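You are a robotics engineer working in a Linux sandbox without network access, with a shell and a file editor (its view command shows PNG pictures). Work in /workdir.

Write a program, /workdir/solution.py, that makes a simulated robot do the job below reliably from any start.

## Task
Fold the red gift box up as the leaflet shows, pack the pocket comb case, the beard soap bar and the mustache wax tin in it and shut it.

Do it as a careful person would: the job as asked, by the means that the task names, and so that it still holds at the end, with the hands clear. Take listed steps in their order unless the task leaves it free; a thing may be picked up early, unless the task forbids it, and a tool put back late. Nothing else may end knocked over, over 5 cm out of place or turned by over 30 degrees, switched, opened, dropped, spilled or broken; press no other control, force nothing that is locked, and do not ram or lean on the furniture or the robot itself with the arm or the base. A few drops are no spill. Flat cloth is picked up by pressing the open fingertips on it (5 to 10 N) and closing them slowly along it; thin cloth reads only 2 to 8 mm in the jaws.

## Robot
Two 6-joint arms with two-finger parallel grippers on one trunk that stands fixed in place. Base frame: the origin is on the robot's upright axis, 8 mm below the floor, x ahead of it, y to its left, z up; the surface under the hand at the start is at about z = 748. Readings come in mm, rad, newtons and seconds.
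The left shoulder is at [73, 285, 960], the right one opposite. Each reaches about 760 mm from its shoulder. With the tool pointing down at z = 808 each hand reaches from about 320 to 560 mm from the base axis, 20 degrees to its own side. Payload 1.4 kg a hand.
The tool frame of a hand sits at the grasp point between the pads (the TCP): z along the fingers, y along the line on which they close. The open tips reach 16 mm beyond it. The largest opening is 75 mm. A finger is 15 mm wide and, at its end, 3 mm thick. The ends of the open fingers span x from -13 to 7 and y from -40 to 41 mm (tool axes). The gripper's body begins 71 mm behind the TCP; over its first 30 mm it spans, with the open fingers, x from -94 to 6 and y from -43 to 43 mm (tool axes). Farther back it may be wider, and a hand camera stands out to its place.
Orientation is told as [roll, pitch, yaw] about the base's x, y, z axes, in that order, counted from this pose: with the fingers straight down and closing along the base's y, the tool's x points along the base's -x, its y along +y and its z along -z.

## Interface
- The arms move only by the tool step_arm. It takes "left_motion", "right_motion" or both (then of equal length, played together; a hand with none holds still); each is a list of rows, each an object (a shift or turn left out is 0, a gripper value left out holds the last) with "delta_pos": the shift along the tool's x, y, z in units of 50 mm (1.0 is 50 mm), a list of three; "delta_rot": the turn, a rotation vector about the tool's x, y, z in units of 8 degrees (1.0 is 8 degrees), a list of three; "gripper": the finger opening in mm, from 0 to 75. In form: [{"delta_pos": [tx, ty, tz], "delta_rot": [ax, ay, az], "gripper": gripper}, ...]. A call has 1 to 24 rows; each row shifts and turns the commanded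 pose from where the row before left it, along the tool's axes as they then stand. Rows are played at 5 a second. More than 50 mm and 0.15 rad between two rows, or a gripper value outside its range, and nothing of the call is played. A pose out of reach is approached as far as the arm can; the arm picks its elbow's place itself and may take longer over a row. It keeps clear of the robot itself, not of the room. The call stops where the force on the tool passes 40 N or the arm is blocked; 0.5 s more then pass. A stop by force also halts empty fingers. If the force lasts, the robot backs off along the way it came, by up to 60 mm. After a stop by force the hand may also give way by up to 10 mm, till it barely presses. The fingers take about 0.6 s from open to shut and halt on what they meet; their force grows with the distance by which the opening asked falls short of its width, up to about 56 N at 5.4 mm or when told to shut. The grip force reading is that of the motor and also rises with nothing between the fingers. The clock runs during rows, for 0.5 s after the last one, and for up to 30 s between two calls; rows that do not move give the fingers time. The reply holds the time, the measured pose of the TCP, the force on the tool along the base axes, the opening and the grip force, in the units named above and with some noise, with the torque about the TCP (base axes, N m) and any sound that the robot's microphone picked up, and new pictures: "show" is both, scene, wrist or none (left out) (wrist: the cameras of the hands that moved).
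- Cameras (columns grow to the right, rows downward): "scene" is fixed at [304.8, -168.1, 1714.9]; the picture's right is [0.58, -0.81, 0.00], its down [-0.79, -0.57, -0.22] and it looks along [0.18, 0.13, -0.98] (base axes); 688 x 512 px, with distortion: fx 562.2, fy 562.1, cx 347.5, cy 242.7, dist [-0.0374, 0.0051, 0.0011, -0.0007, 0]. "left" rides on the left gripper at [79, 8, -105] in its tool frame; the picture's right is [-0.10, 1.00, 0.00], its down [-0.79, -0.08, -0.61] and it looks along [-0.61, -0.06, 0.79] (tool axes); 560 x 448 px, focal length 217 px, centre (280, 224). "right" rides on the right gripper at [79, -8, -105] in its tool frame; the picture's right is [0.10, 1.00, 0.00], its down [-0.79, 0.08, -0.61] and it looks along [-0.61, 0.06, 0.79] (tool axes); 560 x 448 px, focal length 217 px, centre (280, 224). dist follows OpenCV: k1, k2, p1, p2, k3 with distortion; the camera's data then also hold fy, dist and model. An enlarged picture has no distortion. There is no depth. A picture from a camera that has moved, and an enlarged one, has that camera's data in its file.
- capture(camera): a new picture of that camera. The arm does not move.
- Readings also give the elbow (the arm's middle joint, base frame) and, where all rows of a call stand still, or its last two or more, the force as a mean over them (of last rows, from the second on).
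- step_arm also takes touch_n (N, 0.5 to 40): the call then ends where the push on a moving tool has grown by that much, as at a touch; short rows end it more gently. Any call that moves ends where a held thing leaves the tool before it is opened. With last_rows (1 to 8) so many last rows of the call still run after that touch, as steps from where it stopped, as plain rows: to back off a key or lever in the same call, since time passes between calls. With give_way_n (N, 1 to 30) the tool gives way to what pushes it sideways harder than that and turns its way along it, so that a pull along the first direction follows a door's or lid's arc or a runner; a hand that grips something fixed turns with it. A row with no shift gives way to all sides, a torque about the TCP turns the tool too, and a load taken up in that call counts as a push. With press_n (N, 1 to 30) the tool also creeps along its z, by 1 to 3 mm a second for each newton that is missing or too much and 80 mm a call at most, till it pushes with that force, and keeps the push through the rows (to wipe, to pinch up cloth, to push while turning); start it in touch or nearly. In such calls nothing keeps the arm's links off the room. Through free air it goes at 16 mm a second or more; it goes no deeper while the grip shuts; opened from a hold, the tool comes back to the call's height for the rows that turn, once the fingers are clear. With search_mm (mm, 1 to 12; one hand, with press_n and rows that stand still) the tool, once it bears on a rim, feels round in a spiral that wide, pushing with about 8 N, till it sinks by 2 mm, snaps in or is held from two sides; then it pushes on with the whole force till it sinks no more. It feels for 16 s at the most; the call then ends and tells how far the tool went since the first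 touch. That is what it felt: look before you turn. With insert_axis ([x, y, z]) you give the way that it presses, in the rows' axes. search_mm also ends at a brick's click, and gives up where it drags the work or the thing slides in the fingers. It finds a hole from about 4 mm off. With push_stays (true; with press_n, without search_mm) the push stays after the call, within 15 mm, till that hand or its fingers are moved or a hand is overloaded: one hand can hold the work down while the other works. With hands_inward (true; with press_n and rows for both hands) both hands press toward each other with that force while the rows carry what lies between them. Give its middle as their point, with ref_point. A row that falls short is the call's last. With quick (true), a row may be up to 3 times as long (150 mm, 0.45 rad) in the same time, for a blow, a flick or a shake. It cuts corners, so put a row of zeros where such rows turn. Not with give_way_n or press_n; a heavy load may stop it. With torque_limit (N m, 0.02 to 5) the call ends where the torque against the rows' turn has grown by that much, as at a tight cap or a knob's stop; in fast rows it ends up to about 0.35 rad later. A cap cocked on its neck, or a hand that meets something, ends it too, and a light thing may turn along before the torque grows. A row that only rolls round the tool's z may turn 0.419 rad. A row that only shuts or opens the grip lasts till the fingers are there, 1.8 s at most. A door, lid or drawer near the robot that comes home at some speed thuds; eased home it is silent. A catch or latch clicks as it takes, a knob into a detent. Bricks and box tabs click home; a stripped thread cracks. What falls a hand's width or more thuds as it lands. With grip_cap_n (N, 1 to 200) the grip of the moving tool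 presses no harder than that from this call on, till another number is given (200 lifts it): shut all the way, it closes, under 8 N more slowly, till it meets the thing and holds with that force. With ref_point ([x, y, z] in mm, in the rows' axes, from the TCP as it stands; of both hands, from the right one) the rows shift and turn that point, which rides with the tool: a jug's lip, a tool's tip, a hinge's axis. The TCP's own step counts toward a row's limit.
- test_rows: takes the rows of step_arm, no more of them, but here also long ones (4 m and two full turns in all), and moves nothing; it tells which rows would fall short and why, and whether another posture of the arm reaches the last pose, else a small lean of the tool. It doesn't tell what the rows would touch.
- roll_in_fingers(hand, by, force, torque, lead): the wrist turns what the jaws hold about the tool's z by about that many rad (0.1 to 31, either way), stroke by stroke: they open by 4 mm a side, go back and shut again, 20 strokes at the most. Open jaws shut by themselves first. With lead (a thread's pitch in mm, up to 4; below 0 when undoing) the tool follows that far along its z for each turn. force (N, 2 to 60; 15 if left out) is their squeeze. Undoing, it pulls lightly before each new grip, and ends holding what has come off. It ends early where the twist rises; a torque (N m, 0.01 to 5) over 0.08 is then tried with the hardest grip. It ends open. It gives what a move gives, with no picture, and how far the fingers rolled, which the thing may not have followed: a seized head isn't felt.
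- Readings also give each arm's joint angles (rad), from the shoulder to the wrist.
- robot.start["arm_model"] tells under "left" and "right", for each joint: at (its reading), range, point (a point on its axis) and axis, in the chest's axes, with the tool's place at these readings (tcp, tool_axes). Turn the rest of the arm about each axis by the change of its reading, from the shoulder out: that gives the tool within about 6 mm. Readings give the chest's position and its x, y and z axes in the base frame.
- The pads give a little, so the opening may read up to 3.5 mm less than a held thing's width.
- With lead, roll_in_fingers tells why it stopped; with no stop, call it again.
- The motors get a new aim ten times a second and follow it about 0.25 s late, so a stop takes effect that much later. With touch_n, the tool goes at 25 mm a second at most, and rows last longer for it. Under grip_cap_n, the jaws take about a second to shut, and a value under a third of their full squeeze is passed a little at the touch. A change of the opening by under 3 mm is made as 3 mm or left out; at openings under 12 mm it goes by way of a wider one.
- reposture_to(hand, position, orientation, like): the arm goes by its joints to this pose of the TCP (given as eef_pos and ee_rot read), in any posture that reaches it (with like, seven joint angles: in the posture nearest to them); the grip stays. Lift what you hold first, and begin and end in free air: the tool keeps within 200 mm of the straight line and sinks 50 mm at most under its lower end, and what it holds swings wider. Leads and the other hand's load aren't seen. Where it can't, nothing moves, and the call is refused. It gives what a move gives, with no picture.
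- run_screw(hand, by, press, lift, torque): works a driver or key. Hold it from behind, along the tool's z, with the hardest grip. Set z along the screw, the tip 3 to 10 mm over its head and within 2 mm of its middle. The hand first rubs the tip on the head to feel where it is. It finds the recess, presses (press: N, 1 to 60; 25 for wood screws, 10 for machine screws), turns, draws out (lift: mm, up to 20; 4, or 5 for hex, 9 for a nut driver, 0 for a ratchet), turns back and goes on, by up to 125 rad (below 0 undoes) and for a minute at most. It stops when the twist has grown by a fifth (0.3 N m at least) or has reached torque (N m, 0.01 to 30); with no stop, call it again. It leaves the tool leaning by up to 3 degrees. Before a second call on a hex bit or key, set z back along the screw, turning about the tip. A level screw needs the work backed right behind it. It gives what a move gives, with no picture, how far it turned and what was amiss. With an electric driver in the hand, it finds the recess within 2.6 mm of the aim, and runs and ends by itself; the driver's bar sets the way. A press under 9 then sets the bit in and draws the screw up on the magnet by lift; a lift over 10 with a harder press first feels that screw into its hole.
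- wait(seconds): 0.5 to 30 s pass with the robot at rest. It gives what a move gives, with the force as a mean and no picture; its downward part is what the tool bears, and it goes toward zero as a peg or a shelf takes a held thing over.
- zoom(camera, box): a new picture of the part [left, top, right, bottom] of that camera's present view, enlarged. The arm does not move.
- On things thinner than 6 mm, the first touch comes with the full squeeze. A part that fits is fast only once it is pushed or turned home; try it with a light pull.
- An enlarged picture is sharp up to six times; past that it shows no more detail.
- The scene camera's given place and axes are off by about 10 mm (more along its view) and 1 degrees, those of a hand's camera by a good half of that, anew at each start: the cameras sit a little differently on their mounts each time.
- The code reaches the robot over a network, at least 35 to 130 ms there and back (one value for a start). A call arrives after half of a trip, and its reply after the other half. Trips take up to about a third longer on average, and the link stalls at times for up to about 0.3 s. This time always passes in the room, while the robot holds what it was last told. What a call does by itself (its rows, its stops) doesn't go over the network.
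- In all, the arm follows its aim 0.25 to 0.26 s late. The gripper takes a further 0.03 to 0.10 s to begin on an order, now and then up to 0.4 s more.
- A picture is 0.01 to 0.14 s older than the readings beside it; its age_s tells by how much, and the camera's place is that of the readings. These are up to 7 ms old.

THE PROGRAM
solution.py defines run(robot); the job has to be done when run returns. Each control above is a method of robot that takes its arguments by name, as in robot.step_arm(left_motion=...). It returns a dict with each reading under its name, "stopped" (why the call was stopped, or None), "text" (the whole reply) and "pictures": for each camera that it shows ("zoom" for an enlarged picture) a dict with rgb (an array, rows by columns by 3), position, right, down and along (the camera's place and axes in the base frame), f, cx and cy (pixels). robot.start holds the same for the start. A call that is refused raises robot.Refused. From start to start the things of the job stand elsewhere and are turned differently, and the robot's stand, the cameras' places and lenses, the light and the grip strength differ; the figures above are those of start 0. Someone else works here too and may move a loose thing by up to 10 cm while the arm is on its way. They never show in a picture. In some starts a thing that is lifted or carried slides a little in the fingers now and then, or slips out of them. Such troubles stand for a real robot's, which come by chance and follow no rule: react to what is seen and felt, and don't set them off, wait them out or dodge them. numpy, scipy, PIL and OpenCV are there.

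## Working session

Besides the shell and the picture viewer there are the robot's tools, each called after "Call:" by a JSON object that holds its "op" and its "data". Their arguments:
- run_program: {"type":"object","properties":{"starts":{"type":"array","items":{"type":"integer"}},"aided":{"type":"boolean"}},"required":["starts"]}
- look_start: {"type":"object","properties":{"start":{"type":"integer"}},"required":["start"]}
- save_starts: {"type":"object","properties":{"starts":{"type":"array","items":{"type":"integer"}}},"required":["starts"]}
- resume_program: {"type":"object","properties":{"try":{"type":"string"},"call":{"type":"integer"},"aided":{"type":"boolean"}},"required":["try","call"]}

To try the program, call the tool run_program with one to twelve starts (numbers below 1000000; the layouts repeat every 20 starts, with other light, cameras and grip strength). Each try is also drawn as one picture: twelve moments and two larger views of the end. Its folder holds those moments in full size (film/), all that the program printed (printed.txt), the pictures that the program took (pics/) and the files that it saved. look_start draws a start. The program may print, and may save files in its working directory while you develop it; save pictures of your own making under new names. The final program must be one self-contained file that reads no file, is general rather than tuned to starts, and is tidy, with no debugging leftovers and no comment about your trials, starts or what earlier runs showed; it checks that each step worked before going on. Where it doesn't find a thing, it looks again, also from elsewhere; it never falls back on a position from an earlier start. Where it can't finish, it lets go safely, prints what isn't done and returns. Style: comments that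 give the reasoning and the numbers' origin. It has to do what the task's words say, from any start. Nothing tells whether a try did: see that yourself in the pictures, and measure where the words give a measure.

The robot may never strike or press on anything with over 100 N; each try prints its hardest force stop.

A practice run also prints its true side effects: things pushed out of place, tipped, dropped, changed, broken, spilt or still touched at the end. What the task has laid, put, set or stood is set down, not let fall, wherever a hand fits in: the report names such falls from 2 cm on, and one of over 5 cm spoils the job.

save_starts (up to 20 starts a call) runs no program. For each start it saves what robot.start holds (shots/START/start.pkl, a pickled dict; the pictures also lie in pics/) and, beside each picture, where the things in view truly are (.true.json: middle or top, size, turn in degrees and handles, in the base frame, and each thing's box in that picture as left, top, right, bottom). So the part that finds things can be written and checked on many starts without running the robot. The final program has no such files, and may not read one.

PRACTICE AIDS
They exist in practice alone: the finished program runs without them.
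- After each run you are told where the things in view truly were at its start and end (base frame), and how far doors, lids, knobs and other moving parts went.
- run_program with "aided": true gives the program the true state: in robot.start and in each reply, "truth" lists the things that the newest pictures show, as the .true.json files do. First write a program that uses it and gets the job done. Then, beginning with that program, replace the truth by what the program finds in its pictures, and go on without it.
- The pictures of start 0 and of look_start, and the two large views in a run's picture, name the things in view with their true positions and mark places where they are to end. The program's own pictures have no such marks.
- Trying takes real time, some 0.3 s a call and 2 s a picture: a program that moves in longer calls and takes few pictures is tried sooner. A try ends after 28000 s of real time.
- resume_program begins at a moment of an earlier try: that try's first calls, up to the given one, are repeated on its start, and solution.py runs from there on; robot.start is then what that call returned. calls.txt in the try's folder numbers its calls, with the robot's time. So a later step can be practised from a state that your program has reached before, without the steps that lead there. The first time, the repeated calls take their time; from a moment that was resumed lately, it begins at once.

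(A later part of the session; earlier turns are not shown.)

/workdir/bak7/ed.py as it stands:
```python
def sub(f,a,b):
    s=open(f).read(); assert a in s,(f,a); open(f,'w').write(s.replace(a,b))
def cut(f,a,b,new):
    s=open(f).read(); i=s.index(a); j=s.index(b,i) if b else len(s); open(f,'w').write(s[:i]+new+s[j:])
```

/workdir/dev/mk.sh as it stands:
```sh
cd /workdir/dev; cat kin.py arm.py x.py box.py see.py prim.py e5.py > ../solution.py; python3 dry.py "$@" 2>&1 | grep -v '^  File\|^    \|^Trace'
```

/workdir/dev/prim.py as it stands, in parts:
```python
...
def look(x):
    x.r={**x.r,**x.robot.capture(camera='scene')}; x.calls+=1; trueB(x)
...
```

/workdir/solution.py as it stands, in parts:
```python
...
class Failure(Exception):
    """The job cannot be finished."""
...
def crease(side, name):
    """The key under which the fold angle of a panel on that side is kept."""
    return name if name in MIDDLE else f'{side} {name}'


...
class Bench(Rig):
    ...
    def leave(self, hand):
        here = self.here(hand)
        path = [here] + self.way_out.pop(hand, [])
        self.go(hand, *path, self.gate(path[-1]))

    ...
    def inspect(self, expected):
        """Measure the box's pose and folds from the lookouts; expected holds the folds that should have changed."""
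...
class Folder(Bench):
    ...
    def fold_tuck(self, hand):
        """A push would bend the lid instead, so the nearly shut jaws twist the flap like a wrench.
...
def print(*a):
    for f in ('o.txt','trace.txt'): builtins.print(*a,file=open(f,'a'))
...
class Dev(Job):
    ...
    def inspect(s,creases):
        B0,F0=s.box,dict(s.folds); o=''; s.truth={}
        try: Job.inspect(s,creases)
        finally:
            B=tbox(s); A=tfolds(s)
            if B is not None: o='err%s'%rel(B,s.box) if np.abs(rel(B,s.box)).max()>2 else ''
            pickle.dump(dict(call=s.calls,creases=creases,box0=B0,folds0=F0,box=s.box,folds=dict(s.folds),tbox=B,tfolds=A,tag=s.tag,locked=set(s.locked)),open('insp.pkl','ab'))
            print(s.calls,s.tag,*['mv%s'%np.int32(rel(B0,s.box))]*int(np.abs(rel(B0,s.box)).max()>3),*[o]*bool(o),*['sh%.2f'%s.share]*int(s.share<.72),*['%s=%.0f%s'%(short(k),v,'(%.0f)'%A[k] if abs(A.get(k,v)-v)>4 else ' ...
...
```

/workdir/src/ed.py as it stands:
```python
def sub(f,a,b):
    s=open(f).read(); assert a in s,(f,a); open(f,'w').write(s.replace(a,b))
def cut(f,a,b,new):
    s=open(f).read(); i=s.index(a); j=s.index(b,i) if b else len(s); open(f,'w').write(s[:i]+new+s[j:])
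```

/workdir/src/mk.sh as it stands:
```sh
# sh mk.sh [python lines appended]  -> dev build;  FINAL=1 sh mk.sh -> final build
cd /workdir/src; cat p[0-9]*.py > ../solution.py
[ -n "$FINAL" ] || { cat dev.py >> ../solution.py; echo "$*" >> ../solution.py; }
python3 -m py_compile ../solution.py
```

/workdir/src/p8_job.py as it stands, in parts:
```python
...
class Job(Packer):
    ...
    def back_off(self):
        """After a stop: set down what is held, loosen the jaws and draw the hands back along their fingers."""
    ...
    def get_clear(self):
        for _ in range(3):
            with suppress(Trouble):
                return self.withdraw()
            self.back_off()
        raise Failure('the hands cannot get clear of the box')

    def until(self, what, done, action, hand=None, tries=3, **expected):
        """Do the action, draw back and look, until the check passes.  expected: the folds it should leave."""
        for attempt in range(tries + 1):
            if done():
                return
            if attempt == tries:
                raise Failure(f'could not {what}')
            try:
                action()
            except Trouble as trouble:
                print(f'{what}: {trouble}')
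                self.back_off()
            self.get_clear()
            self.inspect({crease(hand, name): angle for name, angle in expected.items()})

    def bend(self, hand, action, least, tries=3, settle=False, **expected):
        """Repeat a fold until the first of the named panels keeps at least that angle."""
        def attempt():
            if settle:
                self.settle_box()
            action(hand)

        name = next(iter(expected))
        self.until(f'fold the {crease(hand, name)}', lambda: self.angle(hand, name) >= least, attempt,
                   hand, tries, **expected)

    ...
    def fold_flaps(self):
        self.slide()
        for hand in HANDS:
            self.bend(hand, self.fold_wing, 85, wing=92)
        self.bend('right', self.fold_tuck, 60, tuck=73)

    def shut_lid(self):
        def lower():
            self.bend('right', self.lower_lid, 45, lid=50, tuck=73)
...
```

```bash
cd /workdir/src; cat > e.py <<'EOF'
from ed import *
cut('p8_job.py', "    def until(self, what", "    def bend(self", '''    def try_once(self, what, action, hand=None, **expected):
        """Do the action, draw back and look.  expected: the folds that it should leave."""
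        try:
            action()
        except Trouble as trouble:
            print(f'{what}: {trouble}')
            self.back_off()
        self.get_clear()
        self.inspect({crease(hand, name): angle for name, angle in expected.items()})

    def until(self, what, done, action, hand=None, tries=3, **expected):
        """Try the action until the check passes."""
        while not done():
            if not tries:
                raise Failure(f'could not {what}')
            self.try_once(what, action, hand, **expected)
            tries -= 1

''')
sub('p8_job.py', """        self.bend('right', self.fold_tuck, 60, tuck=73)
""", """        self.bend('right', self.fold_tuck, 60, tuck=73)
        if self.folds['tuck'] < 71:     # a full press leaves 75 degrees; a flatter flap is harder to lead in
            self.try_once('press the tuck flap on', lambda: self.fold_tuck('right'), tuck=75)
""")
EOF
python3 e.py; FINAL=1 sh mk.sh; cd ..; awk 'length>120' solution.py; wc -l solution.py; python3 -m pyflakes solution.py 2>&1 | head; grep -n "open(\|pickle\|truth" solution.py; sed -n '/def tuck_in/,/def press_lid/p' solution.py; cp src/*.py bak7/
```

```text
2174 solution.py
python3.13: No module named pyflakes
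    def tuck_in(self, hand):
        """The flap's end passes inside the front wall only while it is bent by more than 103 degrees.
        One hand stands behind the box; the other pinches flap and lid and leads both down."""
        lid, tuck, steerer = self.angle(hand, 'lid'), self.angle(hand, 'tuck'), OTHER[hand]

        def stop(gap, z=20, push=0):
            return aim((-8, 67 + gap, z), rx(-10) @ facing(0, 36), (0, -push, 0), 0)

        def rear(lid):
            return apply(panel('lid', back=90, lid=lid), (5, 193.7, -4))

        def pinch(front, lid, push=0):      # the front fingertip at that (v, z), the rear one on the lid
            a, b = np.r_[5, front], rear(lid)
            R = rx(np.degrees(np.arctan2(b[2] - a[2], b[1] - a[1]))) @ facing(0, 38)
            return aim((a + b) / 2, R, (0, push, 0), min(75, norm(b - a)))

        def press(lid):     # the rear finger alone; the front one passes outside the wall
            return aim(rear(lid), rx(10) @ facing(0, 38), (0, 0, -1), 56, (0, -28, 0))

        _, end, height = apply(panel('tuck', back=90, lid=lid, tuck=tuck), (5, 275.6, 0))
        over = pinch((end + 7, height + 23), lid - 8)
        self.enter(hand, stop(12, 110))
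        self.go(hand, stop(8, 40), stop(4), step=15, exact=True)
        self.enter(steerer, beside(over, 40, 0, 40))
        self.go(steerer, over, exact=True)
        self.go(hand, stop(0), step=3)
        # At first the lid ducks instead of the flap bending, so the front finger goes down before it goes in.
        # Once the flap hangs steeply, the finger rises to carry its end over the wall.
        path = [(end + 8, 80, 51, 0), (end + 18, 86, 51, .5), (-47, 94, 48, 1), (-36, 99, 48, 1.5),
                (-41, 86, 55, 2), (-43, 78, 61, 1.5), (-45, 69, 69, 1.5)]
        try:
            for v, z, angle, push in path:
                self.go(steerer, pinch((v, z), angle, push), other=[stop(0, push=max(1, push))], step=2, turn=.05)
                if self.arms[steerer].width > self.arms[steerer].goal.jaws + 7:
                    raise Trouble('the lid has slid up between the jaws')
            self.go(steerer, press(74), other=[stop(0)], step=3, turn=.05)
            self.go(steerer, press(86), step=3)
        finally:        # wide open, the jaws cannot take the box along
            loose = self.here(steerer)._replace(jaws=75)
            self.go(steerer, *[loose] * 3, beside(loose, *-75 * loose.pose[:3, 2]), other=[stop(10)])
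            self.go(hand, stop(15, 108))

    def press_lid(self, hand):
```

Call:
{"op": "run_program", "data": {"starts": [120,121,123,124,126,128,130,133,134,136,137,139]}}

```text
start 120: the program ran to its end; ended at 2189 s after 1342 calls; force stops 0; side effects: none; picture: runs/144_start120/film.png
truly, at the start (base frame, mm): red gift box middle [396.0, -114.0, 748.0], turned -63.0 degrees; pocket comb case middle [626.0, -272.0, 755.0], turned -112.0 degrees; red gift box inside top [400.0, -112.0, 749.0], turned -63.0 degrees; beard soap bar middle [349.0, -385.0, 757.0], turned 56.0 degrees; mustache wax tin middle [573.0, 156.0, 756.0], turned 122.0 degrees; red gift box right front ear middle [371.0, -250.0, 748.0], turned to -0.0 degrees (shut 90.0, open 0.0); red gift box left inner wall middle [316.0, 47.0, 748.0], turned to 0.0 degrees (shut 90.0, open 0.0); red gift box left wall top middle [330.0, 19.0, 748.0], turned to 0.0 degrees (shut 90.0, open 0.0); red gift box left outer wall middle [344.0, -9.0, 748.0], turned to -0.0 degrees (shut 90.0, open 0.0); red gift box left front ear middle [272.0, -52.0, 748.0], turned to -0.0 degrees (shut 90.0, open 0.0); red gift box front wall middle [320.0, -152.0, 748.0], turned to 0.0 degrees (shut 90.0, open 0.0); red gift box right outer wall middle [448.0, -219.0, 748.0], turned to -0.0 degrees (shut 90.0, open 0.0); red gift box right wall top middle [462.0, -247.0, 748.0], turned to 0.0 degrees (shut 90.0, open 0.0); red gift box right inner wall middle [476.0, -275.0, 748.0], turned to 0.0 degrees (shut 90.0, open 0.0); red gift box left back ear middle [421.0, 22.0, 748.0], turned to 0.0 degrees (shut 90.0, open 0.0); red gift box right back ear middle [520.0, -176.0, 748.0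], turned to 0.0 degrees (shut 90.0, open 0.0)
truly, at the end (base frame, mm): red gift box middle [392.0, 3.0, 748.0], turned -90.0 degrees; pocket comb case middle [380.0, -9.0, 757.0], turned -88.0 degrees; red gift box inside top [396.0, 3.0, 749.0], turned -90.0 degrees; mustache wax tin middle [420.0, 51.0, 758.0], turned -146.0 degrees; red gift box left wall top middle [391.0, 89.0, 806.0], turned to 95.4 degrees (shut 90.0, open 0.0); red gift box right wall top middle [392.0, -84.0, 806.0], turned to 95.7 degrees (shut 90.0, open 0.0); red gift box left front ear middle [359.0, 89.0, 776.0], turned to 89.5 degrees (shut 90.0, open 0.0); red gift box left outer wall middle [391.0, 91.0, 777.0], turned to 89.6 degrees (shut 90.0, open 0.0); red gift box right outer wall middle [392.0, -86.0, 777.0], turned to 89.6 degrees (shut 90.0, open 0.0); red gift box left lid wing middle [390.0, 83.0, 782.0], turned to 89.6 degrees (shut 90.0, open 0.0); red gift box left inner wall middle [391.0, 86.0, 777.0], turned to 83.9 degrees (shut 90.0, open 0.0); red gift box right inner wall middle [392.0, -81.0, 777.0], turned to 84.3 degrees (shut 90.0, open 0.0); red gift box right lid wing middle [391.0, -76.0, 782.0], turned to 92.8 degrees (shut 90.0, open 0.0); red gift box left back ear middle [422.0, 89.0, 775.0], turned to 89.5 degrees (shut 90.0, open 0.0); red gift box right back ear middle [423.0, -83.0, 775.0], turned to 89.5 degrees (shut 90.0, open 0.0); red gift box lid middle [392.0, 3.0, 804.0], turned to 91.2 degrees (shut 90.0, open 0.0)
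truly, parts that move: red gift box right front ear turns from 90 (shut) to 0 (open) degrees: -0 at the start, -27.6 to 156.7 on the way, 89.5 at the end; red gift box left inner wall turns from 90 (shut) to 0 (open) degrees: 0 at the start, 0 to 111.7 on the way, 83.9 at the end; red gift box left wall top turns from 90 (shut) to 0 (open) degrees: 0 at the start, -1.4 to 96.6 on the way, 95.4 at the end; red gift box left outer wall turns from 90 (shut) to 0 (open) degrees: -0 at the start, -0.4 to 90.5 on the way, 89.6 at the end; red gift box left front ear turns from 90 (shut) to 0 (open) degrees: -0 at the start, -27.6 to 156.4 on the way, 89.5 at the end; red gift box front wall turns from 90 (shut) to 0 (open) degrees: 0 at the start, 0 to 152.1 on the way, 89.4 at the end; red gift box right outer wall turns from 90 (shut) to 0 (open) degrees: -0 at the start, -2 to 90.5 on the way, 89.6 at the end; red gift box right wall top turns from 90 (shut) to 0 (open) degrees: 0 at the start, -0.6 to 103.8 on the way, 95.7 at the end
The box is folded, packed and shut.

start 121: the program ran to its end; ended at 1975 s after 1111 calls; force stops 0; side effects: none; picture: runs/144_start121/film.png
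truly, at the start (base frame, mm): red gift box middle [290.0, -95.0, 750.0], turned -98.0 degrees; pocket comb case middle [489.0, -337.0, 757.0], turned -169.0 degrees; red gift box inside top [294.0, -96.0, 751.0], turned -98.0 degrees; beard soap bar middle [489.0, -419.0, 759.0], turned 154.0 degrees; mustache wax tin middle [392.0, 210.0, 758.0], turned 49.0 degrees; red gift box left outer wall middle [307.0, 21.0, 750.0], turned to -0.0 degrees (shut 90.0, open 0.0); red gift box left wall top middle [311.0, 52.0, 750.0], turned to 0.0 degrees (shut 90.0, open 0.0); red gift box left front ear middle [223.0, 26.0, 750.0], turned to -0.0 degrees (shut 90.0, open 0.0); red gift box left inner wall middle [315.0, 83.0, 750.0], turned to 0.0 degrees (shut 90.0, open 0.0); red gift box left back ear middle [388.0, 3.0, 750.0], turned to 0.0 degrees (shut 90.0, open 0.0); red gift box front wall middle [206.0, -83.0, 750.0], turned to 0.0 degrees (shut 90.0, open 0.0); red gift box back wall middle [375.0, -107.0, 750.0], turned to -0.0 degrees (shut 90.0, open 0.0); red gift box left lid wing middle [473.0, -18.0, 750.0], turned to 0.0 degrees (shut 90.0, open 0.0); red gift box right front ear middle [192.0, -193.0, 750.0], turned to -0.0 degrees (shut 90.0, open 0.0); red gift box lid middle [457.0, -119.0, 750.0], turned to -0.0 degrees (shut 90.0, open 0.0); red gift box right outer wall middle [274.0, -212.0, 750.0], turned to -0.0 degrees (shut 90.0, open 0.0)
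truly, at the end (base frame, mm): red gift box middle [393.0, 7.0, 750.0], turned -92.0 degrees; pocket comb case middle [376.0, -5.0, 759.0], turned -93.0 degrees; red gift box inside top [397.0, 7.0, 751.0], turned -92.0 degrees; mustache wax tin middle [421.0, 53.0, 760.0], turned 135.0 degrees; red gift box left wall top middle [396.0, 93.0, 808.0], turned to 96.3 degrees (shut 90.0, open 0.0); red gift box left front ear middle [365.0, 94.0, 778.0], turned to 89.5 degrees (shut 90.0, open 0.0); red gift box right wall top middle [390.0, -79.0, 808.0], turned to 95.7 degrees (shut 90.0, open 0.0); red gift box left outer wall middle [396.0, 95.0, 780.0], turned to 89.6 degrees (shut 90.0, open 0.0); red gift box left inner wall middle [396.0, 91.0, 779.0], turned to 83.9 degrees (shut 90.0, open 0.0); red gift box left lid wing middle [395.0, 85.0, 785.0], turned to 94.5 degrees (shut 90.0, open 0.0); red gift box right outer wall middle [390.0, -81.0, 780.0], turned to 89.6 degrees (shut 90.0, open 0.0); red gift box right lid wing middle [389.0, -73.0, 785.0], turned to 90.9 degrees (shut 90.0, open 0.0); red gift box left back ear middle [427.0, 92.0, 777.0], turned to 89.5 degrees (shut 90.0, open 0.0); red gift box right back ear middle [420.0, -80.0, 777.0], turned to 89.5 degrees (shut 90.0, open 0.0); red gift box lid middle [393.0, 7.0, 806.0], turned to 91.0 degrees (shut 90.0, open 0.0); red gift box front wall middle [337.0, 9.0, 779.0], turned to 89.3 degrees (shut 90.0, open 0.0)
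truly, parts that move: red gift box left outer wall turns from 90 (shut) to 0 (open) degrees: -0 at the start, -0 to 90.5 on the way, 89.6 at the end; red gift box left wall top turns from 90 (shut) to 0 (open) degrees: 0 at the start, -0.8 to 102.6 on the way, 96.3 at the end; red gift box left front ear turns from 90 (shut) to 0 (open) degrees: -0 at the start, -28 to 157.8 on the way, 89.5 at the end; red gift box left inner wall turns from 90 (shut) to 0 (open) degrees: 0 at the start, 0 to 108.9 on the way, 83.9 at the end; red gift box left back ear turns from 90 (shut) to 0 (open) degrees: 0 at the start, -27.6 to 155.6 on the way, 89.5 at the end; red gift box front wall turns from 90 (shut) to 0 (open) degrees: 0 at the start, 0 to 153.2 on the way, 89.3 at the end; red gift box back wall turns from 90 (shut) to 0 (open) degrees: -0 at the start, -0 to 152.4 on the way, 91.1 at the end; red gift box left lid wing turns from 90 (shut) to 0 (open) degrees: 0 at the start, -0.1 to 159.7 on the way, 94.5 at the end
The box is folded, packed and shut.

start 123: the program ran to its end; ended at 2094 s after 1260 calls; force stops 0; side effects: none; picture: runs/144_start123/film.png
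truly, at the start (base frame, mm): red gift box middle [444.0, 45.0, 739.0], turned 85.0 degrees; pocket comb case middle [342.0, -272.0, 746.0], turned 20.0 degrees; red gift box inside top [440.0, 46.0, 740.0], turned 85.0 degrees; beard soap bar middle [234.0, -167.0, 748.0], turned -73.0 degrees; mustache wax tin middle [283.0, 230.0, 747.0], turned 34.0 degrees; red gift box right lid wing middle [283.0, 162.0, 739.0], turned to 0.0 degrees (shut 90.0, open 0.0); red gift box lid middle [276.0, 61.0, 739.0], turned to -0.0 degrees (shut 90.0, open 0.0); red gift box right back ear middle [371.0, 163.0, 739.0], turned to 0.0 degrees (shut 90.0, open 0.0); red gift box back wall middle [359.0, 53.0, 739.0], turned to -0.0 degrees (shut 90.0, open 0.0); red gift box left back ear middle [351.0, -57.0, 739.0], turned to 0.0 degrees (shut 90.0, open 0.0); red gift box left lid wing middle [265.0, -41.0, 739.0], turned to 0.0 degrees (shut 90.0, open 0.0); red gift box left inner wall middle [428.0, -134.0, 739.0], turned to 0.0 degrees (shut 90.0, open 0.0); red gift box tuck flap middle [195.0, 68.0, 739.0], turned to -0.0 degrees (shut 90.0, open 0.0); red gift box left wall top middle [430.0, -103.0, 739.0], turned to 0.0 degrees (shut 90.0, open 0.0); red gift box left outer wall middle [433.0, -72.0, 739.0], turned to -0.0 degrees (shut 90.0, open 0.0); red gift box right outer wall middle [455.0, 162.0, 739.0], turned to -0.0 degrees (shut 90.0, open 0.0)
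truly, at the end (base frame, mm): red gift box middle [388.0, -6.0, 739.0], turned -92.0 degrees; red gift box inside top [392.0, -6.0, 740.0], turned -92.0 degrees; mustache wax tin middle [419.0, 37.0, 749.0], turned 127.0 degrees; red gift box left wall top middle [391.0, 81.0, 797.0], turned to 96.2 degrees (shut 90.0, open 0.0); red gift box right wall top middle [386.0, -92.0, 797.0], turned to 95.6 degrees (shut 90.0, open 0.0); red gift box left front ear middle [359.0, 81.0, 767.0], turned to 89.5 degrees (shut 90.0, open 0.0); red gift box left outer wall middle [391.0, 83.0, 768.0], turned to 89.6 degrees (shut 90.0, open 0.0); red gift box right front ear middle [354.0, -91.0, 767.0], turned to 89.5 degrees (shut 90.0, open 0.0); red gift box left lid wing middle [390.0, 74.0, 773.0], turned to 91.4 degrees (shut 90.0, open 0.0); red gift box left inner wall middle [391.0, 78.0, 768.0], turned to 83.7 degrees (shut 90.0, open 0.0); red gift box right outer wall middle [385.0, -94.0, 768.0], turned to 89.6 degrees (shut 90.0, open 0.0); red gift box right lid wing middle [385.0, -85.0, 773.0], turned to 91.5 degrees (shut 90.0, open 0.0); red gift box right inner wall middle [386.0, -89.0, 768.0], turned to 84.1 degrees (shut 90.0, open 0.0); red gift box left back ear middle [422.0, 80.0, 766.0], turned to 89.7 degrees (shut 90.0, open 0.0); red gift box right back ear middle [416.0, -93.0, 766.0], turned to 89.5 degrees (shut 90.0, open 0.0); red gift box lid middle [388.0, -6.0, 795.0], turned to 91.1 degrees (shut 90.0, open 0.0)
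truly, parts that move: red gift box right lid wing turns from 90 (shut) to 0 (open) degrees: 0 at the start, -0.8 to 154.8 on the way, 91.5 at the end; red gift box lid turns from 90 (shut) to 0 (open) degrees: -0 at the start, -3.5 to 91.1 on the way, 91.1 at the end; red gift box right back ear turns from 90 (shut) to 0 (open) degrees: 0 at the start, -29 to 162.1 on the way, 89.5 at the end; red gift box back wall turns from 90 (shut) to 0 (open) degrees: -0 at the start, -0 to 152.4 on the way, 91.1 at the end; red gift box left back ear turns from 90 (shut) to 0 (open) degrees: 0 at the start, -27.6 to 162.6 on the way, 89.7 at the end; red gift box left lid wing turns from 90 (shut) to 0 (open) degrees: 0 at the start, -0.1 to 154.5 on the way, 91.4 at the end; red gift box left inner wall turns from 90 (shut) to 0 (open) degrees: 0 at the start, 0 to 104.3 on the way, 83.7 at the end; red gift box tuck flap turns from 90 (shut) to 0 (open) degrees: -0 at the start, -1.3 to 133.9 on the way, 88.5 at the end
move the soap bar aside: the soap bar had to be drawn within reach
The box is folded, packed and shut.

start 124: the program ran to its end; ended at 2008 s after 1154 calls; force stops 0; side effects: none; picture: runs/144_start124/film.png
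truly, at the start (base frame, mm): red gift box middle [353.0, -10.0, 745.0], turned -66.0 degrees; pocket comb case middle [558.0, -299.0, 752.0], turned 145.0 degrees; red gift box inside top [357.0, -9.0, 746.0], turned -66.0 degrees; beard soap bar middle [425.0, -281.0, 754.0], turned 122.0 degrees; mustache wax tin middle [389.0, 324.0, 753.0], turned -144.0 degrees; red gift box left outer wall middle [305.0, 97.0, 745.0], turned to -0.0 degrees (shut 90.0, open 0.0); red gift box left wall top middle [292.0, 125.0, 745.0], turned to 0.0 degrees (shut 90.0, open 0.0); red gift box left inner wall middle [279.0, 153.0, 745.0], turned to 0.0 degrees (shut 90.0, open 0.0); red gift box left back ear middle [384.0, 125.0, 745.0], turned to 0.0 degrees (shut 90.0, open 0.0); red gift box left front ear middle [232.0, 56.0, 745.0], turned to -0.0 degrees (shut 90.0, open 0.0); red gift box back wall middle [431.0, 25.0, 745.0], turned to -0.0 degrees (shut 90.0, open 0.0); red gift box left lid wing middle [467.0, 153.0, 745.0], turned to 0.0 degrees (shut 90.0, open 0.0); red gift box front wall middle [276.0, -45.0, 745.0], turned to 0.0 degrees (shut 90.0, open 0.0); red gift box lid middle [507.0, 59.0, 745.0], turned to -0.0 degrees (shut 90.0, open 0.0); red gift box right outer wall middle [402.0, -117.0, 745.0], turned to -0.0 degrees (shut 90.0, open 0.0); red gift box right back ear middle [475.0, -77.0, 745.0], turned to 0.0 degrees (shut 90.0, open 0.0)
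truly, at the end (base frame, mm): red gift box middle [400.0, 8.0, 745.0], turned -93.0 degrees; pocket comb case middle [377.0, -2.0, 754.0], turned -94.0 degrees; red gift box inside top [404.0, 8.0, 746.0], turned -93.0 degrees; mustache wax tin middle [423.0, 52.0, 755.0], turned -86.0 degrees; red gift box left wall top middle [406.0, 94.0, 803.0], turned to 96.2 degrees (shut 90.0, open 0.0); red gift box left front ear middle [374.0, 96.0, 773.0], turned to 89.5 degrees (shut 90.0, open 0.0); red gift box right wall top middle [395.0, -78.0, 803.0], turned to 95.5 degrees (shut 90.0, open 0.0); red gift box left outer wall middle [406.0, 96.0, 775.0], turned to 89.6 degrees (shut 90.0, open 0.0); red gift box left lid wing middle [405.0, 88.0, 780.0], turned to 89.7 degrees (shut 90.0, open 0.0); red gift box left inner wall middle [405.0, 91.0, 774.0], turned to 83.9 degrees (shut 90.0, open 0.0); red gift box right outer wall middle [395.0, -81.0, 775.0], turned to 89.6 degrees (shut 90.0, open 0.0); red gift box left back ear middle [436.0, 92.0, 772.0], turned to 89.5 degrees (shut 90.0, open 0.0); red gift box right inner wall middle [396.0, -76.0, 774.0], turned to 84.3 degrees (shut 90.0, open 0.0); red gift box right lid wing middle [395.0, -71.0, 780.0], turned to 92.7 degrees (shut 90.0, open 0.0); red gift box right back ear middle [426.0, -80.0, 772.0], turned to 89.5 degrees (shut 90.0, open 0.0); red gift box front wall middle [344.0, 11.0, 774.0], turned to 89.4 degrees (shut 90.0, open 0.0)
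truly, parts that move: red gift box left outer wall turns from 90 (shut) to 0 (open) degrees: -0 at the start, -0.3 to 90.5 on the way, 89.6 at the end; red gift box left wall top turns from 90 (shut) to 0 (open) degrees: 0 at the start, -0.7 to 103.1 on the way, 96.2 at the end; red gift box left inner wall turns from 90 (shut) to 0 (open) degrees: 0 at the start, 0 to 108.6 on the way, 83.9 at the end; red gift box left back ear turns from 90 (shut) to 0 (open) degrees: 0 at the start, -27.6 to 159.1 on the way, 89.5 at the end; red gift box left front ear turns from 90 (shut) to 0 (open) degrees: -0 at the start, -29.2 to 158.1 on the way, 89.5 at the end; red gift box back wall turns from 90 (shut) to 0 (open) degrees: -0 at the start, -0 to 152.3 on the way, 91 at the end; red gift box left lid wing turns from 90 (shut) to 0 (open) degrees: 0 at the start, -0.2 to 151.7 on the way, 89.7 at the end; red gift box front wall turns from 90 (shut) to 0 (open) degrees: 0 at the start, 0 to 153.4 on the way, 89.4 at the end
The box is folded, packed and shut.

start 126: the program ran to its end; ended at 2064 s after 1243 calls; force stops 0; side effects: none; picture: runs/144_start126/film.png
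truly, at the start (base frame, mm): red gift box middle [292.0, -52.0, 739.0], turned -46.0 degrees; pocket comb case middle [551.0, -173.0, 746.0], turned 141.0 degrees; red gift box inside top [295.0, -49.0, 740.0], turned -46.0 degrees; beard soap bar middle [529.0, -365.0, 747.0], turned -5.0 degrees; mustache wax tin middle [248.0, 356.0, 747.0], turned -156.0 degrees; red gift box right inner wall middle [417.0, -182.0, 739.0], turned to 0.0 degrees (shut 90.0, open 0.0); red gift box left back ear middle [276.0, 85.0, 739.0], turned to 0.0 degrees (shut 90.0, open 0.0); red gift box right front ear middle [309.0, -190.0, 739.0], turned to -0.0 degrees (shut 90.0, open 0.0); red gift box right wall top middle [396.0, -159.0, 739.0], turned to 0.0 degrees (shut 90.0, open 0.0); red gift box left outer wall middle [211.0, 33.0, 739.0], turned to -0.0 degrees (shut 90.0, open 0.0); red gift box right outer wall middle [374.0, -137.0, 739.0], turned to -0.0 degrees (shut 90.0, open 0.0); red gift box left wall top middle [189.0, 55.0, 739.0], turned to 0.0 degrees (shut 90.0, open 0.0); red gift box back wall middle [354.0, 7.0, 739.0], turned to -0.0 degrees (shut 90.0, open 0.0); red gift box left inner wall middle [168.0, 77.0, 739.0], turned to 0.0 degrees (shut 90.0, open 0.0); red gift box left lid wing middle [345.0, 139.0, 739.0], turned to 0.0 degrees (shut 90.0, open 0.0); red gift box lid middle [414.0, 65.0, 739.0], turned to -0.0 degrees (shut 90.0, open 0.0)
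truly, at the end (base frame, mm): red gift box middle [392.0, -1.0, 739.0], turned -94.0 degrees; pocket comb case middle [371.0, -15.0, 748.0], turned -93.0 degrees; red gift box inside top [396.0, -2.0, 740.0], turned -94.0 degrees; red gift box right wall top middle [386.0, -87.0, 797.0], turned to 95.6 degrees (shut 90.0, open 0.0); red gift box left wall top middle [399.0, 85.0, 797.0], turned to 95.7 degrees (shut 90.0, open 0.0); red gift box right outer wall middle [386.0, -90.0, 768.0], turned to 89.6 degrees (shut 90.0, open 0.0); red gift box left outer wall middle [399.0, 87.0, 768.0], turned to 89.6 degrees (shut 90.0, open 0.0); red gift box left lid wing middle [398.0, 78.0, 773.0], turned to 89.9 degrees (shut 90.0, open 0.0); red gift box right lid wing middle [386.0, -81.0, 773.0], turned to 90.6 degrees (shut 90.0, open 0.0); red gift box right inner wall middle [386.0, -85.0, 768.0], turned to 84.2 degrees (shut 90.0, open 0.0); red gift box left inner wall middle [398.0, 82.0, 768.0], turned to 83.6 degrees (shut 90.0, open 0.0); red gift box right back ear middle [417.0, -90.0, 766.0], turned to 89.5 degrees (shut 90.0, open 0.0); red gift box left back ear middle [429.0, 82.0, 766.0], turned to 89.5 degrees (shut 90.0, open 0.0); red gift box front wall middle [336.0, 3.0, 768.0], turned to 89.4 degrees (shut 90.0, open 0.0); red gift box lid middle [392.0, -1.0, 795.0], turned to 91.2 degrees (shut 90.0, open 0.0); red gift box tuck flap middle [338.0, 3.0, 767.0], turned to 88.4 degrees (shut 90.0, open 0.0)
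truly, parts that move: red gift box right inner wall turns from 90 (shut) to 0 (open) degrees: 0 at the start, -0.4 to 109 on the way, 84.2 at the end; red gift box left back ear turns from 90 (shut) to 0 (open) degrees: 0 at the start, -26.9 to 155.2 on the way, 89.5 at the end; red gift box right front ear turns from 90 (shut) to 0 (open) degrees: -0 at the start, -29.5 to 157.2 on the way, 89.5 at the end; red gift box right wall top turns from 90 (shut) to 0 (open) degrees: 0 at the start, -0.5 to 103.3 on the way, 95.6 at the end; red gift box left outer wall turns from 90 (shut) to 0 (open) degrees: -0 at the start, -0.1 to 90.5 on the way, 89.6 at the end; red gift box right outer wall turns from 90 (shut) to 0 (open) degrees: -0 at the start, -1.8 to 90.5 on the way, 89.6 at the end; red gift box left wall top turns from 90 (shut) to 0 (open) degrees: 0 at the start, -0.5 to 96.7 on the way, 95.7 at the end; red gift box back wall turns from 90 (shut) to 0 (open) degrees: -0 at the start, -0 to 151.7 on the way, 91 at the end
move the comb case aside: the comb case is no longer where it was
pack the wax tin: the wax tin had to be drawn within reach
The box is folded, packed and shut.

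start 128: the program ran to its end; ended at 2097 s after 1195 calls; force stops 0; side effects: none; picture: runs/144_start128/film.png
truly, at the start (base frame, mm): red gift box middle [429.0, -61.0, 745.0], turned -110.0 degrees; pocket comb case middle [557.0, -470.0, 752.0], turned -111.0 degrees; red gift box inside top [433.0, -62.0, 746.0], turned -110.0 degrees; beard soap bar middle [263.0, -482.0, 754.0], turned 108.0 degrees; mustache wax tin middle [470.0, 219.0, 753.0], turned 149.0 degrees; red gift box left front ear middle [387.0, 71.0, 745.0], turned to -0.0 degrees (shut 90.0, open 0.0); red gift box front wall middle [349.0, -33.0, 745.0], turned to 0.0 degrees (shut 90.0, open 0.0); red gift box right inner wall middle [369.0, -230.0, 745.0], turned to 0.0 degrees (shut 90.0, open 0.0); red gift box right wall top middle [379.0, -201.0, 745.0], turned to 0.0 degrees (shut 90.0, open 0.0); red gift box right front ear middle [313.0, -137.0, 745.0], turned to -0.0 degrees (shut 90.0, open 0.0); red gift box right outer wall middle [390.0, -172.0, 745.0], turned to -0.0 degrees (shut 90.0, open 0.0); red gift box left outer wall middle [468.0, 50.0, 745.0], turned to -0.0 degrees (shut 90.0, open 0.0); red gift box left wall top middle [479.0, 79.0, 745.0], turned to 0.0 degrees (shut 90.0, open 0.0); red gift box left inner wall middle [489.0, 108.0, 745.0], turned to 0.0 degrees (shut 90.0, open 0.0); red gift box right back ear middle [470.0, -193.0, 745.0], turned to 0.0 degrees (shut 90.0, open 0.0); red gift box left back ear middle [545.0, 15.0, 745.0], turned to 0.0 degrees (shut 90.0, open 0.0)
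truly, at the end (base frame, mm): red gift box middle [396.0, 8.0, 745.0], turned -92.0 degrees; red gift box inside top [400.0, 7.0, 746.0], turned -92.0 degrees; mustache wax tin middle [427.0, 53.0, 755.0], turned -105.0 degrees; red gift box left wall top middle [399.0, 94.0, 803.0], turned to 96.6 degrees (shut 90.0, open 0.0); red gift box left front ear middle [368.0, 95.0, 773.0], turned to 89.5 degrees (shut 90.0, open 0.0); red gift box right wall top middle [393.0, -79.0, 803.0], turned to 94.8 degrees (shut 90.0, open 0.0); red gift box left outer wall middle [399.0, 96.0, 775.0], turned to 89.6 degrees (shut 90.0, open 0.0); red gift box left inner wall middle [399.0, 91.0, 774.0], turned to 83.7 degrees (shut 90.0, open 0.0); red gift box right front ear middle [361.0, -77.0, 773.0], turned to 89.5 degrees (shut 90.0, open 0.0); red gift box right outer wall middle [393.0, -81.0, 775.0], turned to 89.6 degrees (shut 90.0, open 0.0); red gift box right inner wall middle [393.0, -76.0, 775.0], turned to 84.5 degrees (shut 90.0, open 0.0); red gift box right lid wing middle [393.0, -72.0, 780.0], turned to 91.9 degrees (shut 90.0, open 0.0); red gift box left back ear middle [430.0, 93.0, 772.0], turned to 89.5 degrees (shut 90.0, open 0.0); red gift box right back ear middle [424.0, -80.0, 772.0], turned to 89.5 degrees (shut 90.0, open 0.0); red gift box lid middle [396.0, 8.0, 801.0], turned to 91.0 degrees (shut 90.0, open 0.0); red gift box front wall middle [340.0, 10.0, 774.0], turned to 89.3 degrees (shut 90.0, open 0.0)
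truly, parts that move: red gift box left front ear turns from 90 (shut) to 0 (open) degrees: -0 at the start, -32.9 to 157.7 on the way, 89.5 at the end; red gift box front wall turns from 90 (shut) to 0 (open) degrees: 0 at the start, 0 to 154.2 on the way, 89.3 at the end; red gift box right inner wall turns from 90 (shut) to 0 (open) degrees: 0 at the start, -0.5 to 101.9 on the way, 84.5 at the end; red gift box right wall top turns from 90 (shut) to 0 (open) degrees: 0 at the start, -0.5 to 96 on the way, 94.8 at the end; red gift box right front ear turns from 90 (shut) to 0 (open) degrees: -0 at the start, -34.5 to 155.9 on the way, 89.5 at the end; red gift box right outer wall turns from 90 (shut) to 0 (open) degrees: -0 at the start, -0.2 to 90.5 on the way, 89.6 at the end; red gift box left outer wall turns from 90 (shut) to 0 (open) degrees: -0 at the start, -0.1 to 90.5 on the way, 89.6 at the end; red gift box left wall top turns from 90 (shut) to 0 (open) degrees: 0 at the start, -0.6 to 103 on the way, 96.6 at the end
pack the comb case: the comb case had to be drawn within reach
The box is folded, packed and shut.

start 130: the program ran to its end; ended at 1862 s after 1069 calls; force stops 0; side effects: none; picture: runs/144_start130/film.png
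truly, at the start (base frame, mm): red gift box middle [346.0, 60.0, 745.0], turned -110.0 degrees; pocket comb case middle [451.0, -203.0, 752.0], turned -157.0 degrees; red gift box inside top [350.0, 59.0, 746.0], turned -110.0 degrees; beard soap bar middle [345.0, -346.0, 754.0], turned -72.0 degrees; mustache wax tin middle [405.0, 336.0, 753.0], turned -1.0 degrees; red gift box right inner wall middle [285.0, -108.0, 745.0], turned to 0.0 degrees (shut 90.0, open 0.0); red gift box right wall top middle [295.0, -79.0, 745.0], turned to 0.0 degrees (shut 90.0, open 0.0); red gift box right back ear middle [387.0, -72.0, 745.0], turned to 0.0 degrees (shut 90.0, open 0.0); red gift box right outer wall middle [306.0, -50.0, 745.0], turned to -0.0 degrees (shut 90.0, open 0.0); red gift box right lid wing middle [472.0, -94.0, 745.0], turned to 0.0 degrees (shut 90.0, open 0.0); red gift box left front ear middle [306.0, 193.0, 745.0], turned to -0.0 degrees (shut 90.0, open 0.0); red gift box front wall middle [267.0, 89.0, 745.0], turned to 0.0 degrees (shut 90.0, open 0.0); red gift box left outer wall middle [387.0, 171.0, 745.0], turned to -0.0 degrees (shut 90.0, open 0.0); red gift box left wall top middle [398.0, 200.0, 745.0], turned to 0.0 degrees (shut 90.0, open 0.0); red gift box right front ear middle [230.0, -15.0, 745.0], turned to -0.0 degrees (shut 90.0, open 0.0); red gift box left inner wall middle [408.0, 229.0, 745.0], turned to 0.0 degrees (shut 90.0, open 0.0)
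truly, at the end (base frame, mm): red gift box middle [391.0, 3.0, 745.0], turned -93.0 degrees; pocket comb case middle [370.0, -9.0, 754.0], turned -93.0 degrees; red gift box inside top [395.0, 3.0, 746.0], turned -93.0 degrees; mustache wax tin middle [415.0, 45.0, 755.0], turned 56.0 degrees; red gift box left wall top middle [395.0, 89.0, 803.0], turned to 96.5 degrees (shut 90.0, open 0.0); red gift box right wall top middle [387.0, -83.0, 803.0], turned to 93.1 degrees (shut 90.0, open 0.0); red gift box left front ear middle [363.0, 91.0, 773.0], turned to 89.5 degrees (shut 90.0, open 0.0); red gift box left outer wall middle [395.0, 92.0, 774.0], turned to 89.6 degrees (shut 90.0, open 0.0); red gift box left lid wing middle [394.0, 83.0, 779.0], turned to 90.4 degrees (shut 90.0, open 0.0); red gift box right outer wall middle [387.0, -85.0, 774.0], turned to 89.6 degrees (shut 90.0, open 0.0); red gift box left inner wall middle [395.0, 87.0, 774.0], turned to 83.8 degrees (shut 90.0, open 0.0); red gift box right lid wing middle [387.0, -75.0, 779.0], turned to 94.4 degrees (shut 90.0, open 0.0); red gift box left back ear middle [426.0, 88.0, 772.0], turned to 89.5 degrees (shut 90.0, open 0.0); red gift box right back ear middle [418.0, -84.0, 772.0], turned to 89.5 degrees (shut 90.0, open 0.0); red gift box lid middle [391.0, 3.0, 801.0], turned to 91.3 degrees (shut 90.0, open 0.0); red gift box front wall middle [334.0, 6.0, 774.0], turned to 89.4 degrees (shut 90.0, open 0.0)
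truly, parts that move: red gift box right inner wall turns from 90 (shut) to 0 (open) degrees: 0 at the start, 0 to 110.3 on the way, 86.6 at the end; red gift box right wall top turns from 90 (shut) to 0 (open) degrees: 0 at the start, -0.8 to 97.9 on the way, 93.1 at the end; red gift box right back ear turns from 90 (shut) to 0 (open) degrees: 0 at the start, -29.7 to 156.7 on the way, 89.5 at the end; red gift box right outer wall turns from 90 (shut) to 0 (open) degrees: -0 at the start, -0.8 to 90.5 on the way, 89.6 at the end; red gift box right lid wing turns from 90 (shut) to 0 (open) degrees: 0 at the start, 0 to 159.6 on the way, 94.4 at the end; red gift box left front ear turns from 90 (shut) to 0 (open) degrees: -0 at the start, -32.6 to 155.6 on the way, 89.5 at the end; red gift box front wall turns from 90 (shut) to 0 (open) degrees: 0 at the start, 0 to 154.2 on the way, 89.4 at the end; red gift box left outer wall turns from 90 (shut) to 0 (open) degrees: -0 at the start, -0 to 90.5 on the way, 89.6 at the end
The box is folded, packed and shut.

start 133: the program ran to its end; ended at 1876 s after 1111 calls; force stops 0; side effects: none; picture: runs/144_start133/film.png
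truly, at the start (base frame, mm): red gift box middle [328.0, 72.0, 734.0], turned -101.0 degrees; pocket comb case middle [502.0, -202.0, 741.0], turned 141.0 degrees; red gift box inside top [331.0, 71.0, 735.0], turned -101.0 degrees; beard soap bar middle [301.0, -310.0, 743.0], turned 112.0 degrees; mustache wax tin middle [292.0, 377.0, 742.0], turned 29.0 degrees; red gift box front wall middle [244.0, 88.0, 734.0], turned to 0.0 degrees (shut 90.0, open 0.0); red gift box left outer wall middle [349.0, 188.0, 734.0], turned to -0.0 degrees (shut 90.0, open 0.0); red gift box left front ear middle [266.0, 196.0, 734.0], turned to -0.0 degrees (shut 90.0, open 0.0); red gift box back wall middle [411.0, 57.0, 734.0], turned to -0.0 degrees (shut 90.0, open 0.0); red gift box left wall top middle [355.0, 218.0, 734.0], turned to 0.0 degrees (shut 90.0, open 0.0); red gift box left back ear middle [430.0, 166.0, 734.0], turned to 0.0 degrees (shut 90.0, open 0.0); red gift box left inner wall middle [360.0, 249.0, 734.0], turned to 0.0 degrees (shut 90.0, open 0.0); red gift box right inner wall middle [295.0, -104.0, 734.0], turned to 0.0 degrees (shut 90.0, open 0.0); red gift box right wall top middle [300.0, -74.0, 734.0], turned to 0.0 degrees (shut 90.0, open 0.0); red gift box right outer wall middle [306.0, -43.0, 734.0], turned to -0.0 degrees (shut 90.0, open 0.0); red gift box right front ear middle [225.0, -21.0, 734.0], turned to -0.0 degrees (shut 90.0, open 0.0)
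truly, at the end (base frame, mm): red gift box middle [390.0, 0.0, 734.0], turned -92.0 degrees; pocket comb case middle [372.0, -15.0, 743.0], turned -84.0 degrees; red gift box inside top [394.0, 0.0, 735.0], turned -92.0 degrees; mustache wax tin middle [408.0, 44.0, 744.0], turned -63.0 degrees; red gift box left wall top middle [393.0, 87.0, 792.0], turned to 96.4 degrees (shut 90.0, open 0.0); red gift box right wall top middle [388.0, -86.0, 792.0], turned to 95.3 degrees (shut 90.0, open 0.0); red gift box left front ear middle [361.0, 87.0, 762.0], turned to 89.5 degrees (shut 90.0, open 0.0); red gift box left outer wall middle [393.0, 89.0, 763.0], turned to 89.6 degrees (shut 90.0, open 0.0); red gift box left inner wall middle [393.0, 84.0, 763.0], turned to 83.8 degrees (shut 90.0, open 0.0); red gift box left lid wing middle [392.0, 80.0, 768.0], turned to 92.0 degrees (shut 90.0, open 0.0); red gift box right outer wall middle [388.0, -88.0, 763.0], turned to 89.6 degrees (shut 90.0, open 0.0); red gift box right inner wall middle [388.0, -83.0, 763.0], turned to 84.3 degrees (shut 90.0, open 0.0); red gift box right lid wing middle [387.0, -78.0, 768.0], turned to 92.9 degrees (shut 90.0, open 0.0); red gift box left back ear middle [424.0, 86.0, 761.0], turned to 89.8 degrees (shut 90.0, open 0.0); red gift box right back ear middle [419.0, -86.0, 761.0], turned to 89.5 degrees (shut 90.0, open 0.0); red gift box lid middle [390.0, 0.0, 790.0], turned to 91.1 degrees (shut 90.0, open 0.0)
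truly, parts that move: red gift box front wall turns from 90 (shut) to 0 (open) degrees: 0 at the start, 0 to 154.1 on the way, 89.4 at the end; red gift box left outer wall turns from 90 (shut) to 0 (open) degrees: -0 at the start, -0.1 to 90.5 on the way, 89.6 at the end; red gift box left front ear turns from 90 (shut) to 0 (open) degrees: -0 at the start, -32.8 to 156.3 on the way, 89.5 at the end; red gift box back wall turns from 90 (shut) to 0 (open) degrees: -0 at the start, -0 to 153.4 on the way, 91 at the end; red gift box left wall top turns from 90 (shut) to 0 (open) degrees: 0 at the start, -0.3 to 102.9 on the way, 96.4 at the end; red gift box left back ear turns from 90 (shut) to 0 (open) degrees: 0 at the start, -30.4 to 161.3 on the way, 89.8 at the end; red gift box left inner wall turns from 90 (shut) to 0 (open) degrees: 0 at the start, 0 to 104.3 on the way, 83.8 at the end; red gift box right inner wall turns from 90 (shut) to 0 (open) degrees: 0 at the start, 0 to 107 on the way, 84.3 at the end
The box is folded, packed and shut.

start 134: the program ran to its end; ended at 2280 s after 1364 calls; force stops 0; side effects: none; picture: runs/144_start134/film.png
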